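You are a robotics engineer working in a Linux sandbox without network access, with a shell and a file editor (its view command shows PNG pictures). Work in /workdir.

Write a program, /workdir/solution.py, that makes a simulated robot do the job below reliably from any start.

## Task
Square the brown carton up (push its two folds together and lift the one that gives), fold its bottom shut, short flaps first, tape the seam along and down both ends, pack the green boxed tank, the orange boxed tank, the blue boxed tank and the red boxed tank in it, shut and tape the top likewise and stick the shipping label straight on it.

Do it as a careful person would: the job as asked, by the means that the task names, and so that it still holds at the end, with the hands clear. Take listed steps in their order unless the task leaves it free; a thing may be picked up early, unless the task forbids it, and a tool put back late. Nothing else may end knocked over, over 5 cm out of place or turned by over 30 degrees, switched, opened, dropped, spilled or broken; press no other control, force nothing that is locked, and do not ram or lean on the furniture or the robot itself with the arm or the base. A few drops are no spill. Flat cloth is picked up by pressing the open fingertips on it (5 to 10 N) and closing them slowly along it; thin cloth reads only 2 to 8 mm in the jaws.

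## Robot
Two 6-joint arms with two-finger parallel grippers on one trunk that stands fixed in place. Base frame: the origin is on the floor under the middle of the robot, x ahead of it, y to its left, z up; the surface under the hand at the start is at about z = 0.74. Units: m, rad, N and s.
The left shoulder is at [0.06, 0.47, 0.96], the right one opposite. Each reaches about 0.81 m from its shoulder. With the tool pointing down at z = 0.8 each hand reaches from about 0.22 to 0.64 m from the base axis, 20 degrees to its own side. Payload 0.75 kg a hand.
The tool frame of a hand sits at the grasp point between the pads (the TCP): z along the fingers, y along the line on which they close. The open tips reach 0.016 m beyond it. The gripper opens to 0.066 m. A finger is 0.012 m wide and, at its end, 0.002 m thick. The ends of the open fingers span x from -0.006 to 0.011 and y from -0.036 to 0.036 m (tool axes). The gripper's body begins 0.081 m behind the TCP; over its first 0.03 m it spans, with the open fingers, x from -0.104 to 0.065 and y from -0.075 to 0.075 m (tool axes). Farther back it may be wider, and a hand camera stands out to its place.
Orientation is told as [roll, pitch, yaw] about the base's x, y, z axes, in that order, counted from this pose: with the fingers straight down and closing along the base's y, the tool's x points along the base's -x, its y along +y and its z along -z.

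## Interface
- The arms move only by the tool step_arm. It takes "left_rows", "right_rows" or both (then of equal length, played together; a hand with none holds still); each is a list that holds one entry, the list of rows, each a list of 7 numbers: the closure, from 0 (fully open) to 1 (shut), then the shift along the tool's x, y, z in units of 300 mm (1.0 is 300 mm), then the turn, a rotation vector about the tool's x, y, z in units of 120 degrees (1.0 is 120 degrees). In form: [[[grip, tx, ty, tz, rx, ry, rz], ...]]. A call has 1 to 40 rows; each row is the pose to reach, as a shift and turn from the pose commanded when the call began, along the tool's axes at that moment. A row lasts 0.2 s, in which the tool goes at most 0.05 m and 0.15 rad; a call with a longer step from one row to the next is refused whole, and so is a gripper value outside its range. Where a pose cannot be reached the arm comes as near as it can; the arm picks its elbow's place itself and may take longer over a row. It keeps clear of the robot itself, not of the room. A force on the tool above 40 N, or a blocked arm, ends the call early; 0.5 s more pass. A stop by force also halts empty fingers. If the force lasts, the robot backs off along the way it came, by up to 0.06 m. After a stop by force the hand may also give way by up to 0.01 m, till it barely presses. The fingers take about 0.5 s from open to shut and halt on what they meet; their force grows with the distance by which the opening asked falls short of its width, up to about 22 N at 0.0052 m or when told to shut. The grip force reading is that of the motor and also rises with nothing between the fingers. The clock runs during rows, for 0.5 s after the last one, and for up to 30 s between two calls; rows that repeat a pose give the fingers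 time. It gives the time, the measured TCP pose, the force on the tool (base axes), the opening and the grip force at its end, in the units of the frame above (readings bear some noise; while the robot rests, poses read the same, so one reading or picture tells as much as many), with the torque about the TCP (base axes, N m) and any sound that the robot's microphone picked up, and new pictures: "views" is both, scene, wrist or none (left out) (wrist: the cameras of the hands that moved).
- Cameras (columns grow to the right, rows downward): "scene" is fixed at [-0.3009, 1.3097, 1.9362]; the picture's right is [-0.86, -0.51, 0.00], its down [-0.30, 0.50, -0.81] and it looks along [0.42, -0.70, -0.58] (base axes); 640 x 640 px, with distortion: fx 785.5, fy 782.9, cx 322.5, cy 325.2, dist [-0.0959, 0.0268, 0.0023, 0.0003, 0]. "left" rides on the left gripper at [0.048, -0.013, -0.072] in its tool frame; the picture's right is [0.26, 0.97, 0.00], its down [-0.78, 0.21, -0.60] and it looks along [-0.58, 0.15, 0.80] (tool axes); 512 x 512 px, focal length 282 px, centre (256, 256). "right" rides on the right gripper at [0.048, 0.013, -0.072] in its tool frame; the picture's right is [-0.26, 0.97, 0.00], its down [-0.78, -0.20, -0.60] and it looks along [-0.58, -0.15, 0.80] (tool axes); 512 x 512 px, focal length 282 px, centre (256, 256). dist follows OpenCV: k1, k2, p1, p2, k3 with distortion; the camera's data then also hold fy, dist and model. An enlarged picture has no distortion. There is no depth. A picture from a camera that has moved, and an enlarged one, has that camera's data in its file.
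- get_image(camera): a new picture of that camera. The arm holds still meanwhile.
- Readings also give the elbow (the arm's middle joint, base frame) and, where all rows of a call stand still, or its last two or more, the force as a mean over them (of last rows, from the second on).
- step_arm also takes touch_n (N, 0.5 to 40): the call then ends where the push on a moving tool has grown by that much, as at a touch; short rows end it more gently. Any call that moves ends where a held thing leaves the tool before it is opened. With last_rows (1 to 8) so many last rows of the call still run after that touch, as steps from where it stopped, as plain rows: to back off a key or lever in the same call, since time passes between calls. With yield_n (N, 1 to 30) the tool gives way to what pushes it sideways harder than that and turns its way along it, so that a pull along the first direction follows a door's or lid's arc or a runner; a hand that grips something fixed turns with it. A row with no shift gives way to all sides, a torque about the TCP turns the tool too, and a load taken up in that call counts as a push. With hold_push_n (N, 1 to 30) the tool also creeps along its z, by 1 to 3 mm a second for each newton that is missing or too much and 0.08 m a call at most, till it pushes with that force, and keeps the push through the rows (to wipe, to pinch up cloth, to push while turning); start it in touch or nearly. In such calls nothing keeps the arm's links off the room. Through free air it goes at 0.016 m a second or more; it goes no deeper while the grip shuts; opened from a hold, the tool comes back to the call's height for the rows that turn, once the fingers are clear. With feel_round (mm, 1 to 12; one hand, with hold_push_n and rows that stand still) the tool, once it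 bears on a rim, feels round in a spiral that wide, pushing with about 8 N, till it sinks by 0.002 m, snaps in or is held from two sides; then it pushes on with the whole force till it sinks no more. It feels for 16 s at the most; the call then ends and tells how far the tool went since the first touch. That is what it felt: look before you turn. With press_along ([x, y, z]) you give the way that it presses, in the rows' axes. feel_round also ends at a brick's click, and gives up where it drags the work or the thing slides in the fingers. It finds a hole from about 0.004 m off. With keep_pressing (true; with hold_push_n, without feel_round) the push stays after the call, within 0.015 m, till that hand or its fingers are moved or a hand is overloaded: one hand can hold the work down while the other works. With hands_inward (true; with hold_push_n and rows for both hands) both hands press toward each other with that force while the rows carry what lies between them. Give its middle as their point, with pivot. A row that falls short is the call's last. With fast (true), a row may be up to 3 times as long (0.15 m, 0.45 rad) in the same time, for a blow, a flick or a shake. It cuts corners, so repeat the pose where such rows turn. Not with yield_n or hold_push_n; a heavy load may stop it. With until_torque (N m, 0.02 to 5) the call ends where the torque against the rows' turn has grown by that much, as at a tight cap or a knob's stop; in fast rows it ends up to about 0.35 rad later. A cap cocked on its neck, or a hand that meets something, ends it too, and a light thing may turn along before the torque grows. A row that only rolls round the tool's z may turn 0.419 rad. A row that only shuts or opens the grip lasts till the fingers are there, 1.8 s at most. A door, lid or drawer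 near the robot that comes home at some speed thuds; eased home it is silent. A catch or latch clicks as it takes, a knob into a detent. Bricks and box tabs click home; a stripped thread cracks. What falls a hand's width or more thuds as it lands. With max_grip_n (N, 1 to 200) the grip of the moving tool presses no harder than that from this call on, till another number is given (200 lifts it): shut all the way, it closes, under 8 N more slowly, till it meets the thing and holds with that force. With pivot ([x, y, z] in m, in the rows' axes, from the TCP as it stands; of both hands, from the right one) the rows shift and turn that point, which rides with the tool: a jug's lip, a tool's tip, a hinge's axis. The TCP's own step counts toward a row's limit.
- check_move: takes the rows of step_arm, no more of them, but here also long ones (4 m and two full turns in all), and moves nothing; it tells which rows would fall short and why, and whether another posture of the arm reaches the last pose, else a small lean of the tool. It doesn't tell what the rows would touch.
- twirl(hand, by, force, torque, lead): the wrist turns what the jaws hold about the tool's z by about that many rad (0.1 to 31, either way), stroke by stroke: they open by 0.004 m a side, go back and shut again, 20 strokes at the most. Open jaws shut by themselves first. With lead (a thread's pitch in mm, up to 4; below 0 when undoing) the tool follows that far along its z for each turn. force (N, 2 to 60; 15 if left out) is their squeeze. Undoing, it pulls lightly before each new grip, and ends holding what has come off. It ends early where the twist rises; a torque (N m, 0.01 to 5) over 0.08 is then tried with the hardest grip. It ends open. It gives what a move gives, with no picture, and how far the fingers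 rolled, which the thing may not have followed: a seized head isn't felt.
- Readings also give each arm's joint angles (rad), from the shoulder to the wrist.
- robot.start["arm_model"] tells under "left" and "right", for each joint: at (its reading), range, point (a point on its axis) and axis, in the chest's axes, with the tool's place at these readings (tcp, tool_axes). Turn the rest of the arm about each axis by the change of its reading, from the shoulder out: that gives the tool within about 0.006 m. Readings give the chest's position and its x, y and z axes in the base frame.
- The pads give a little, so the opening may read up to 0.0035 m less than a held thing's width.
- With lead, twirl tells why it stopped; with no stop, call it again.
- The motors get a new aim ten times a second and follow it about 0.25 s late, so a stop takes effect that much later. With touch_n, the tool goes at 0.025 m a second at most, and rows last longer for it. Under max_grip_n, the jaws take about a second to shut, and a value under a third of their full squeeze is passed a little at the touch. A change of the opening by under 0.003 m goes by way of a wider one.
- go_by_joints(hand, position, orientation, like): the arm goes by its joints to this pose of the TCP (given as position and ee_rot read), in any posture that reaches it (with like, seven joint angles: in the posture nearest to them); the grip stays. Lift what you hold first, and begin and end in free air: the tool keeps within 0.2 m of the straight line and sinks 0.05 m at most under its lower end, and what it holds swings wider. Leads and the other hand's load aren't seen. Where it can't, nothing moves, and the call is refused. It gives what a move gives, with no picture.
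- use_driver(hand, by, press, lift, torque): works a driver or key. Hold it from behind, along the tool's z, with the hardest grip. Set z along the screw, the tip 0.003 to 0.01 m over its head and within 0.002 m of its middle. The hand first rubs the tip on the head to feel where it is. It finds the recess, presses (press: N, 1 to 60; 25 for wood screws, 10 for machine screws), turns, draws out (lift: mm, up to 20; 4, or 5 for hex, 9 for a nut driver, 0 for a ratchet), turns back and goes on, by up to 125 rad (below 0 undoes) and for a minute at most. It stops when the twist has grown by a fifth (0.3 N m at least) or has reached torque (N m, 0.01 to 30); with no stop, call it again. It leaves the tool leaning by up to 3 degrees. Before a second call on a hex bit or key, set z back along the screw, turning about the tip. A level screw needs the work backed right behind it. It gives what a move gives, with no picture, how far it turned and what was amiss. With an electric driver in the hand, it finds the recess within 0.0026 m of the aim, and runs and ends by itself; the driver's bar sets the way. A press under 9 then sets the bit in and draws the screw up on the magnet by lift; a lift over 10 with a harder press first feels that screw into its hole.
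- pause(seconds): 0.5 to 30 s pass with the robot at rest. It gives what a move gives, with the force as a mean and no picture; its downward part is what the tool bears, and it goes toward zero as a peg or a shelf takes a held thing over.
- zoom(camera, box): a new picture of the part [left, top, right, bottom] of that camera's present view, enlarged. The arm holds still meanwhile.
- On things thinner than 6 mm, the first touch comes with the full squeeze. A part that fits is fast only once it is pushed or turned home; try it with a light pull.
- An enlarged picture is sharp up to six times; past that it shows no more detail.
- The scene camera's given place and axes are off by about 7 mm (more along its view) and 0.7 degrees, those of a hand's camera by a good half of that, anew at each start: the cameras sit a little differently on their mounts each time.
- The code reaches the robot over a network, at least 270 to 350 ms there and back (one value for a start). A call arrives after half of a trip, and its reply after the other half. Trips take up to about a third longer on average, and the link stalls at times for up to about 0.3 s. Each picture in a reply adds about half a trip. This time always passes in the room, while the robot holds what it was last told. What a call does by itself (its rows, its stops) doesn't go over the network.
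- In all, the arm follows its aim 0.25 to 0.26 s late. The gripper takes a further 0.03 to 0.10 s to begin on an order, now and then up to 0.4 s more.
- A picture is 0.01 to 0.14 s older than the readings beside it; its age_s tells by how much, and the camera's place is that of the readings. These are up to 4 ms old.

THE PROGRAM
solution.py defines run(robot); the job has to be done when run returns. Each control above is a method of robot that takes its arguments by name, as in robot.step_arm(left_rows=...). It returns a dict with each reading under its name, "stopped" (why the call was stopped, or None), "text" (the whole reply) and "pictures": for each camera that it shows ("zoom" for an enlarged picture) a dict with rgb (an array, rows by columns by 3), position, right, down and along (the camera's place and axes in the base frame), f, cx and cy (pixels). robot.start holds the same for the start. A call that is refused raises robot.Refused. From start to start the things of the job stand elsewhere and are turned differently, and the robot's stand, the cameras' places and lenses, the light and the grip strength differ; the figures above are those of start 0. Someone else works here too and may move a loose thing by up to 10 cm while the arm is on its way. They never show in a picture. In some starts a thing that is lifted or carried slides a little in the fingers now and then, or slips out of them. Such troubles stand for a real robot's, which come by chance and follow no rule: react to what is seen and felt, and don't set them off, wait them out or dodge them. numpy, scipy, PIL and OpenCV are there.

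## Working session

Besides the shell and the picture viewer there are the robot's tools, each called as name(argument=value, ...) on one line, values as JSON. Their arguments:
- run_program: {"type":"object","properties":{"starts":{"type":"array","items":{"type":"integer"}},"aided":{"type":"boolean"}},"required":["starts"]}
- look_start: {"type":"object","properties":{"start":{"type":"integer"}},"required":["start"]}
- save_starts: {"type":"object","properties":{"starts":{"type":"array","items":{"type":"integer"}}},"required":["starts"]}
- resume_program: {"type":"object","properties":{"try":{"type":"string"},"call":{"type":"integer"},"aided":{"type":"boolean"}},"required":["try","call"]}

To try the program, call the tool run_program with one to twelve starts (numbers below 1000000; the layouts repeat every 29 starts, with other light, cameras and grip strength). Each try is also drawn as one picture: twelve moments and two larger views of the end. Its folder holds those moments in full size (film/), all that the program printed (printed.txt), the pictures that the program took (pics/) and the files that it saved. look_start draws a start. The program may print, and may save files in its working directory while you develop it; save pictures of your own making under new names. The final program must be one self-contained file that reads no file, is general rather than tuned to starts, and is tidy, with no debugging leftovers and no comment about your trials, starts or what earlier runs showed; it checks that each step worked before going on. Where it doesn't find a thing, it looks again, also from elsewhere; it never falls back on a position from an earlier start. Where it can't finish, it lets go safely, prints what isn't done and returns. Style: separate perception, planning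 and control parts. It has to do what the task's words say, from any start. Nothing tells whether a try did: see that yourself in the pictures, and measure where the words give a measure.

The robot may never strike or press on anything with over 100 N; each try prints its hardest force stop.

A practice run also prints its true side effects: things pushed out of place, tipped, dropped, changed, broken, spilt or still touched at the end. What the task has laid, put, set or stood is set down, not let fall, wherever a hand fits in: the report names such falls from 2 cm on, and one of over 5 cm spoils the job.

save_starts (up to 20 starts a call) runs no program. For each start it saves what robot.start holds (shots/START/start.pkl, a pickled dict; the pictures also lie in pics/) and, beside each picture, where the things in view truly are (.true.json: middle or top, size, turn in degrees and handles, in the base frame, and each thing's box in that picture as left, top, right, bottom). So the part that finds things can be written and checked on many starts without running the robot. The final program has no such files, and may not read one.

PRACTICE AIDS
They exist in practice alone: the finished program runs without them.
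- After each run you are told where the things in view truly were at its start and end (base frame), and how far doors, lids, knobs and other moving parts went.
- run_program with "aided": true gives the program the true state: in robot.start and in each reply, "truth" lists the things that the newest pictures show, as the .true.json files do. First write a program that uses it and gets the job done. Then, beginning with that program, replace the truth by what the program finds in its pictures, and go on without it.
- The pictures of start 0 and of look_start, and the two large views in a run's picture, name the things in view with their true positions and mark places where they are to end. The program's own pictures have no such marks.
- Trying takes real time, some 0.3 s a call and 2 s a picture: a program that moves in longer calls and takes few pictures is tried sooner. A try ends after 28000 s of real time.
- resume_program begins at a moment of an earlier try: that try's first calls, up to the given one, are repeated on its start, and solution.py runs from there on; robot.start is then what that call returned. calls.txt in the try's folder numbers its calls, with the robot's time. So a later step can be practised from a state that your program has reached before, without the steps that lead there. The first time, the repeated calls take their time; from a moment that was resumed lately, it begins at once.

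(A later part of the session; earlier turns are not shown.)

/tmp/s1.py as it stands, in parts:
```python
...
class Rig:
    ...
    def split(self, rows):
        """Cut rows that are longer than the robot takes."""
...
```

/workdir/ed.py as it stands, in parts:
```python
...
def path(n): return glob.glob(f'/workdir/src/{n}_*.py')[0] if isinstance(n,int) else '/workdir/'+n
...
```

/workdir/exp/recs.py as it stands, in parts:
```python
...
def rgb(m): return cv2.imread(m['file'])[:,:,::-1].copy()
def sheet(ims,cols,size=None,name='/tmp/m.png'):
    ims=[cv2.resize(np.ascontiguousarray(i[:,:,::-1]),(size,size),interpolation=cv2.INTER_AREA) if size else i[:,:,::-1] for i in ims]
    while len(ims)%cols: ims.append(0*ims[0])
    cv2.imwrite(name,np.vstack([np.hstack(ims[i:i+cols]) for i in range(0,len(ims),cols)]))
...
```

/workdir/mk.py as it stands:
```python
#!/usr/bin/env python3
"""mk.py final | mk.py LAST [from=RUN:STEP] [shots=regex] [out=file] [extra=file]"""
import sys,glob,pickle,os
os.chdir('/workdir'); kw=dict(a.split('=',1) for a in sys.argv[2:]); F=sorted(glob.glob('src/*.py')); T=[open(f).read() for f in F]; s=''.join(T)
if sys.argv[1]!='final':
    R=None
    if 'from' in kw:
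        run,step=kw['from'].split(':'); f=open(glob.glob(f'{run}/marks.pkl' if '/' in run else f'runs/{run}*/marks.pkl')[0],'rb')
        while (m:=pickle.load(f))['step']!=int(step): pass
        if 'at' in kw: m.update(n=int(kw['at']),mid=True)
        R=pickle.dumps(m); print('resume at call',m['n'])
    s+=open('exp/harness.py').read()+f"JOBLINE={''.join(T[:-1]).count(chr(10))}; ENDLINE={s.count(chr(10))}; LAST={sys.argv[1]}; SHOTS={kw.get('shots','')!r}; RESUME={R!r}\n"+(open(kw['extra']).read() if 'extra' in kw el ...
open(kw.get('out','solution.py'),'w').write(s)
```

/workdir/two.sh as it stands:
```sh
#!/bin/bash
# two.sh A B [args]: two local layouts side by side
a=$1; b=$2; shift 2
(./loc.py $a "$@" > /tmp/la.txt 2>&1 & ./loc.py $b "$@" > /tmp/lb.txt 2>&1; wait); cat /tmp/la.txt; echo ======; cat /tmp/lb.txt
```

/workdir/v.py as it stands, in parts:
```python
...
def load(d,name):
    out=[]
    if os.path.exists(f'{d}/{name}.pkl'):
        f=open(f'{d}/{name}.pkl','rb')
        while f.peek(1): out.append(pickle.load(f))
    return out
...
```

```bash
cd /workdir && ls runs/074_start19/pics/*.png | xargs -n1 basename | tr '\n' ' '; echo; sed -n '1,6p' runs/074_start19/calls.txt | cut -c1-200; sed -n 95,101p src/7_job.py; sed -n 413,454p src/7_job.py; awk '/^def tape_/,/^$/' src/3_perception.py; cat mont.py
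```

```text
000_left.png 000_right.png 000_scene.png 006_left.png 010_left.png 013_left.png 015_left.png 018_left.png 020_left.png 024_right.png 028_right.png 031_right.png 033_right.png 036_right.png 038_right.png 043_left.png 045_left.png 048_right.png 050_right.png 053_left.png 080_left.png 081_right.png 110_left.png 111_right.png 130_left.png 131_right.png 142_left.png 143_right.png 156_left.png 157_right.png 169_left.png 170_right.png 195_left.png 196_right.png 200_right.png 202_right.png 210_left.png 213_left.png 258_left.png 260_right.png 263_left.png 264_right.png 276_left.png 277_right.png 292_left.png 293_right.png 296_left.png 297_right.png 307_left.png 308_right.png 319_left.png 329_right.png 341_left.png 349_right.png 357_right.png 366_left.png 368_left.png 375_right.png 383_right.png 392_left.png 400_right.png 413_left.png 414_right.png 427_left.png 428_right.png 440_left.png 441_right.png 464_left.png 465_right.png 469_right.png 471_right.png 479_left.png 482_left.png 526_left.png 528_right.png 531_left.png 532_right.png 534_right.png 539_right.png 547_left.png 552_left.png 578_left.png 579_right.png 582_left.png 583_right.png 
1 0.9 s go_by_joints
2 4.5 s step_arm
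3 5.5 s go_by_joints
4 10.4 s step_arm
5 10.8 s get_image
6 16.3 s step_arm
    def seam_is_taped(self):
        carton = self.places["carton"]
        pictures = (self.look(["left"], apply(carton, (0, 0.08, 0.04)), 40, 0.28, azimuth=-55)
                    + self.look(["right"], apply(carton, (0, -0.1, 0.03)), 35, 0.26, azimuth=100, spin=90))
        carton = locate(carton_parts, carton, pictures, form=np.r_[0, self.flaps * DEG], unsure=np.r_[0.1, np.zeros(8)], radius=0.03).frame
        return untaped_spots(top_of(carton), pictures) == 0

def run_tape(bench, carton):
    """Roll tape up the far end, along the seam and down the near end, and cut it."""
    top = top_of(carton)
    rig, planned, (across, ahead, _) = bench.rig, bench.rig["right"].grip, top[:3, :3].T
    grip = seen_grip(bench, top, planned)
    end, height = OUTSIDE[1] + ROLLER_RADIUS - 0.004, ROLLER_RADIUS - 0.002

    def tools(steps):
        return [within_reach("right", shifted(gun_on(top, *step), 0.003 * across) @ grip, apply(inverse(grip), ROLLER), np.sign(step[0]))
                for step in steps]

    def beside(y, z):       # as nearly level as the table allows, which levers least on the jaws
        return y, z, np.interp(top[2, 3] + z - TABLE, (0.05, 0.065, 0.085), (26, 21, 16) if y > 0 else (143, 146, 151))

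    def lead(*steps):
        rig.move({"right": tools(steps)}, speed=0.05, push=NO_PUSH)

    def roll(way, force, steps, run_out=()):
        rig.stroke("right", tools(steps), axes(way, x=across), force, tools(run_out))

    bench.travel({"left": holding_down(top, -0.003, 0.075, 0.07)})
    lead((-0.185, 0.02, 130), beside(-0.17, -0.055))
    rig.move({"left": holding_down(top, -0.003, 0.075, 0.025)}, speed=0.05)
    rig.move({"left": holding_down(top, -0.002, 0.075, 0)}, speed=0.03, opening={"left": 0.04}, push={"left": -14 * EZ})
    roll(ahead, 4.3, [beside(-end, z) for z in (-0.055, -0.04, -0.023, -0.006)], [beside(-end, 0.002)])
    lead((-end - 0.004, 0.015, 135), (-0.128, 0.022, 115), (-0.11, 0.018, 85))
    roll(-EZ, 6, [(y, height, 79) for y in (-0.109, -0.085, -0.055, -0.025)])
    rig.move({"left": holding_down(top, 0, 0.075, 0.04)}, speed=0.05, push=NO_PUSH, opening={"left": FULL_OPENING})
    bench.flaps[:4] = 90
    bench.note_standing_carton(carton)
    bench.travel({"left": holding_down(top, 0.062, 0.025, 0.025, 50, -160)})
    rig.move({"left": holding_down(top, 0.062, 0.025, 0, 50, -160)}, speed=0.03, push={"left": -12 * EZ})
    grip = blend(grip, planned, 0.3)
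    roll(-EZ, 6, [(y, height, handle) for y, handle in ((-0.02, 79), (0.01, 78), (0.04, 77), (0.068, 73), (0.092, 66))],
         [(0.108, height, 58), (0.118, height, 50)])
    lead((0.132, 0.016, 40), (end + 0.009, 0.01, 28), beside(end + 0.01, -0.012))
    roll(-ahead, 4.3, [beside(end, z) for z in (-0.012, -0.025, -0.04, -0.053)])
    lead((end + 0.004, -0.055, 45), (end + 0.006, -0.055, 60), (end + 0.014, -0.055, 80))
    lead((0.2, -0.055, 60), (0.24, -0.055, 60))
    rig.move({"left": holding_down(top, 0.08, 0.03, 0.03, 50, -160)}, speed=0.1, push=NO_PUSH)


#!/usr/bin/env python3
"""mont.py out.png cols size files..."""
import sys,cv2,numpy as np,os
out,cols,size=sys.argv[1],int(sys.argv[2]),int(sys.argv[3])
ims=[]
for f in sys.argv[4:]:
    im=cv2.imread(f)
    if im is None: print('missing',f); continue
    h,w=im.shape[:2]; s=size/max(h,w)
    im=cv2.resize(im,(int(w*s),int(h*s)),interpolation=cv2.INTER_AREA if s<1 else cv2.INTER_CUBIC)
    c=np.zeros((size,size,3),np.uint8); c[:im.shape[0],:im.shape[1]]=im
    cv2.putText(c,os.path.basename(f)[:-4],(3,14),0,0.45,(0,255,255),1)
    ims.append(c)
while len(ims)%cols: ims.append(np.zeros_like(ims[0]))
cv2.imwrite(out,np.vstack([np.hstack(ims[i:i+cols]) for i in range(0,len(ims),cols)]))
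```

```bash
cd /workdir && cat runs/074_start19/pics/260_right.json; cat > ver.py <<'E'
#!/usr/bin/env python3
"""ver.py RUN start... : per start bottom tape (2), packed, top tape (2), label"""
import sys,glob,json,os,cv2,numpy as np
run=sys.argv[1]; S=int(os.environ.get('S',300)); rows=[]
for st in sys.argv[2:]:
    d=f'runs/{run}_start{st}/pics'
    fs=sorted(glob.glob(d+'/*.png')); items=[]
    for f in fs:
        n,c=os.path.basename(f)[:-4].split('_')[:2]
        j=json.load(open(f[:-4]+'.json')); items.append((int(n),c,f,j))
    def al(j):
        for k in ('along','looks_along','forward'):
            if k in j: return np.array(j[k])
        raise KeyError(j.keys())
    checks=[i for i,(n,c,f,j) in enumerate(items) if c=='right' and i and items[i-1][1]=='left' and 2<=n-items[i-1][0]<=4 and al(j)[1]>0.7 and abs(al(j)[2]+0.57)<0.15]
    pick=[]
    print(st,[items[i][0] for i in checks])
    if checks:
        cut=[k for k in range(1,len(checks)) if items[checks[k]][0]-items[checks[k-1]][0]>150]
        b=checks[cut[0]-1] if cut else checks[-1]; t=checks[-1]
        pairs=[i for i in range(b,len(items)-1) if items[i][1]=='left' and items[i+1][1]=='right' and items[i+1][0]-items[i][0]==1]
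        gaps=[(pairs[k]-pairs[k-1],pairs[k]) for k in range(1,len(pairs)) if not cut or pairs[k]<checks[cut[0]]]
        p=max(gaps)[1] if gaps else b
        pick=[b-1,b,p,t-1,t,len(items)-1]
    ims=[]
    for i in pick or range(-6,0):
        im=cv2.resize(cv2.imread(items[i][2]),(S,S),interpolation=cv2.INTER_AREA)
        cv2.putText(im,f'{st}:{items[i][0]}{items[i][1][0]}',(3,14),0,0.45,(0,255,255),1); ims.append(im)
    rows.append(np.hstack(ims))
cv2.imwrite('/tmp/m.png',np.vstack(rows))
E
chmod +x ver.py; ./ver.py 074 19 21 22 23
```

```text
{"position": [0.5227, -0.3511, 1.0481], "right": [0.1642, 0.583, 0.7957], "down": [0.9641, -0.2654, -0.0045], "along": [0.2086, 0.768, -0.6056], "f": 282.5, "cx": 256.0, "cy": 256.0, "age_s": 0.029}19 [260, 528]
21 [244, 542]
22 [243, 530]
23 [257, 521]
```

View /tmp/m.png

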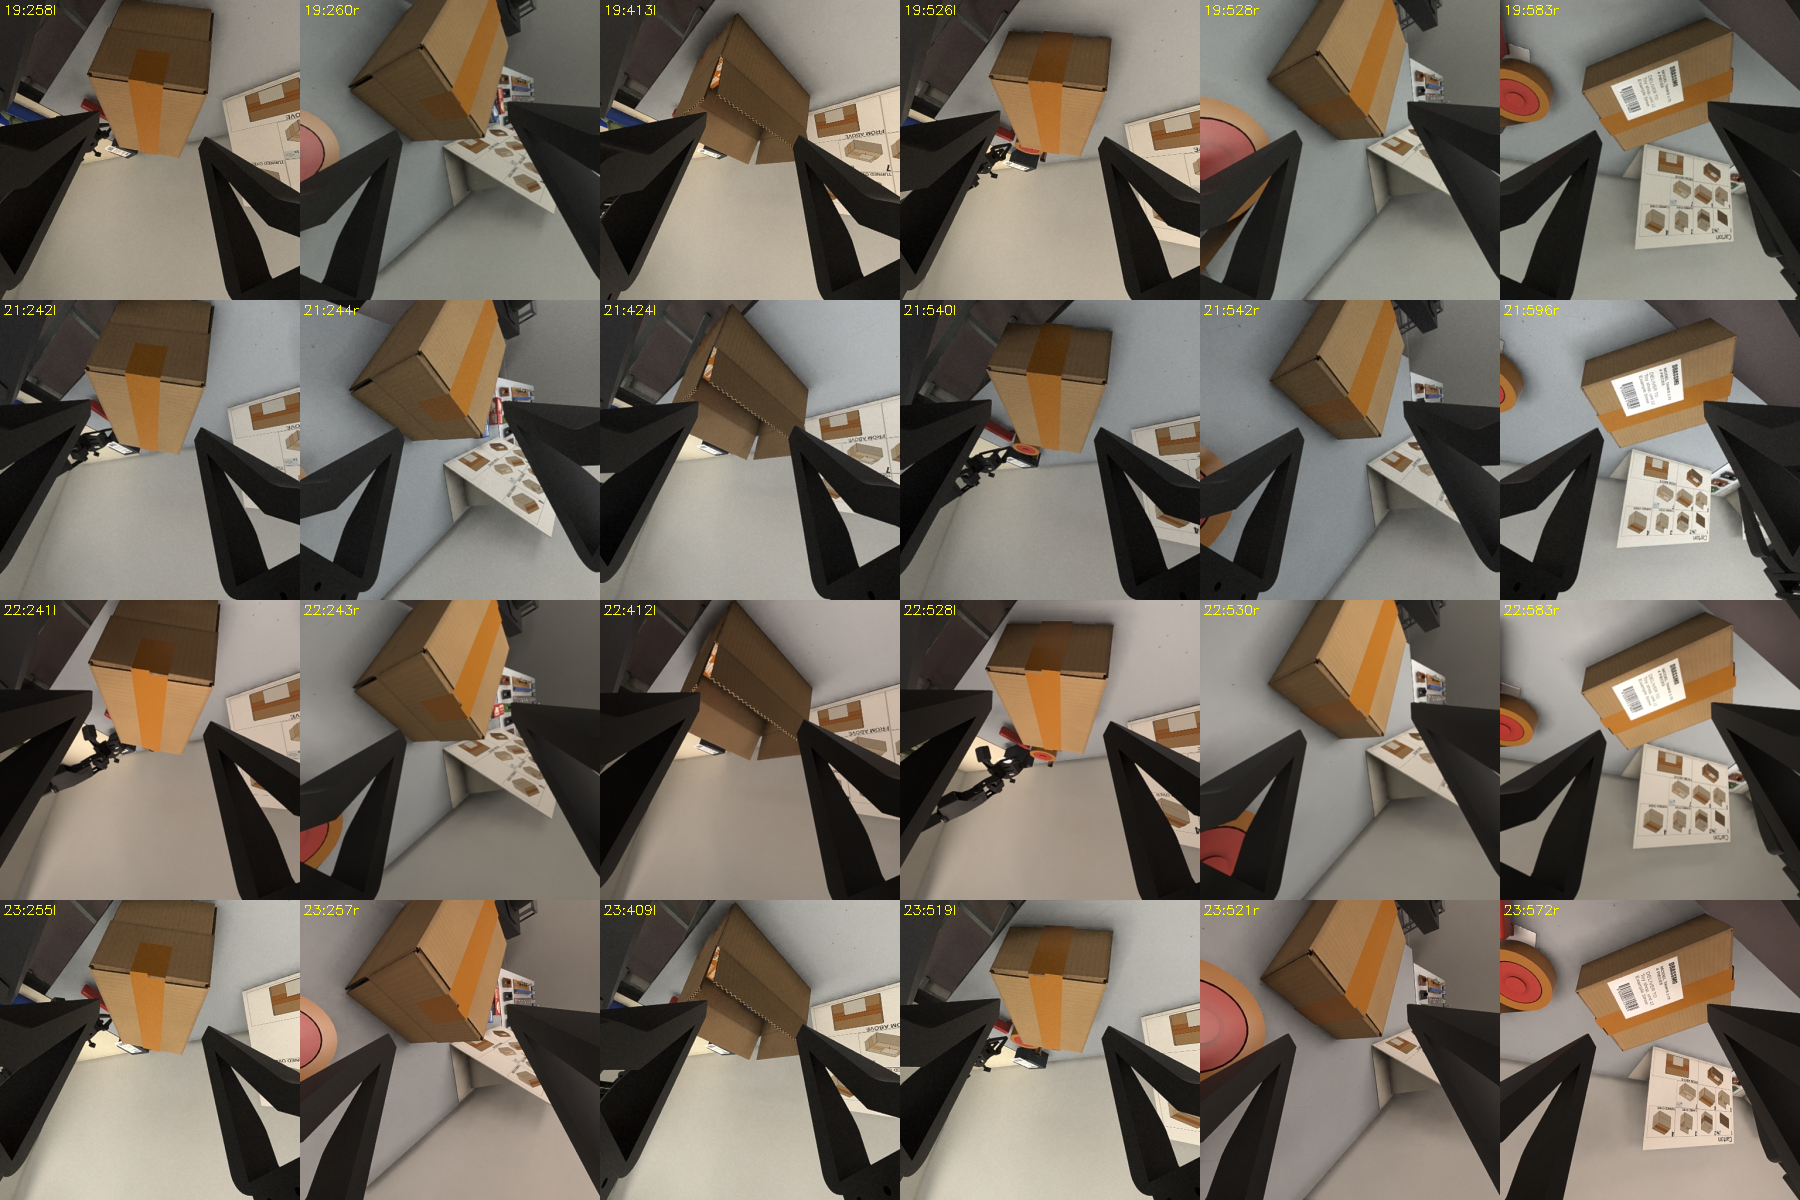

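```bash
cd /workdir && sed -i 's/pick=\[b-1,b,p,/pick=[b-1,b,p+1,/' ver.py && S=260 ./ver.py 074 24 25 26 27; ./mk.py 8 out=/tmp/s.py; ./two.sh 16 20 q=3 | cut -c1-300; ./mk.py final; md5sum solution.py
```

```text
24 [272, 528]
25 [264, 529]
26 [281, 539]
27 [246, 514]
seen 876s [408 -54] 138 [2 90 90 90 90 90 90 90 90] | seen 929s [411 -55] 138 [2 90 90 90 90 90 90 90 90] | FAIL 404 Trouble("the label isn't straight on the carton") stick_label:724 934s
TIGHT 531l.q6=8 533l.q6=8 547l.q6=8 277l.q6=5 273l.q6=6 273l.q2=8 439r.s=11 448r.q2=7
CONTACTS left.finger0~tank.red@15.1-617.9 left.finger1~tank.red@15.1-617.9 left.finger0~tank.green@35.1-588.7 left.finger1~tank.green@35.1-511.7 left.finger0~tank.blue@54.9-619.0 left.finger1~tank.blue@54.9-588.9 left.finger1~table@97.2-98.7 right.finger1~table@97.2-98.7 left.finger0~table@126.6-127
MOVED carton 182 green 415 orange 406 blue 355 red 448
sim 934s wall 127s
======
seen 845s [411 -64] 138 [2 90 90 90 90 90 90 90 90] | seen 899s [412 -64] 138 [2 90 90 90 90 90 90 90 90] | FAIL 388 Trouble("the label isn't straight on the carton") stick_label:724 903s
TIGHT 521l.q6=6 529l.q6=5 531l.q6=4 533l.q6=4 547l.q6=5 277l.q6=5 273l.q6=5 273l.q2=6 439r.s=11
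CONTACTS left.finger0~tank.blue@18.1-585.9 left.finger1~tank.blue@18.1-554.8 left.finger1~table@66.0-67.6 feeder~gun.roller@66.0-256.4 right.finger1~table@66.1-70.1 left.finger0~table@95.4-96.5 carton.front-bottom~right.cam@194.8-202.5 carton~gun.roller@280.1-786.0 carton~gun.plate2@286.3-746.3 cart
MOVED carton 208 gun 11 green 480 orange 364 blue 332 red 511 label 8
sim 903s wall 126s
de8dd6d63b612e56bd6878fa9bb48dc6  solution.py
```

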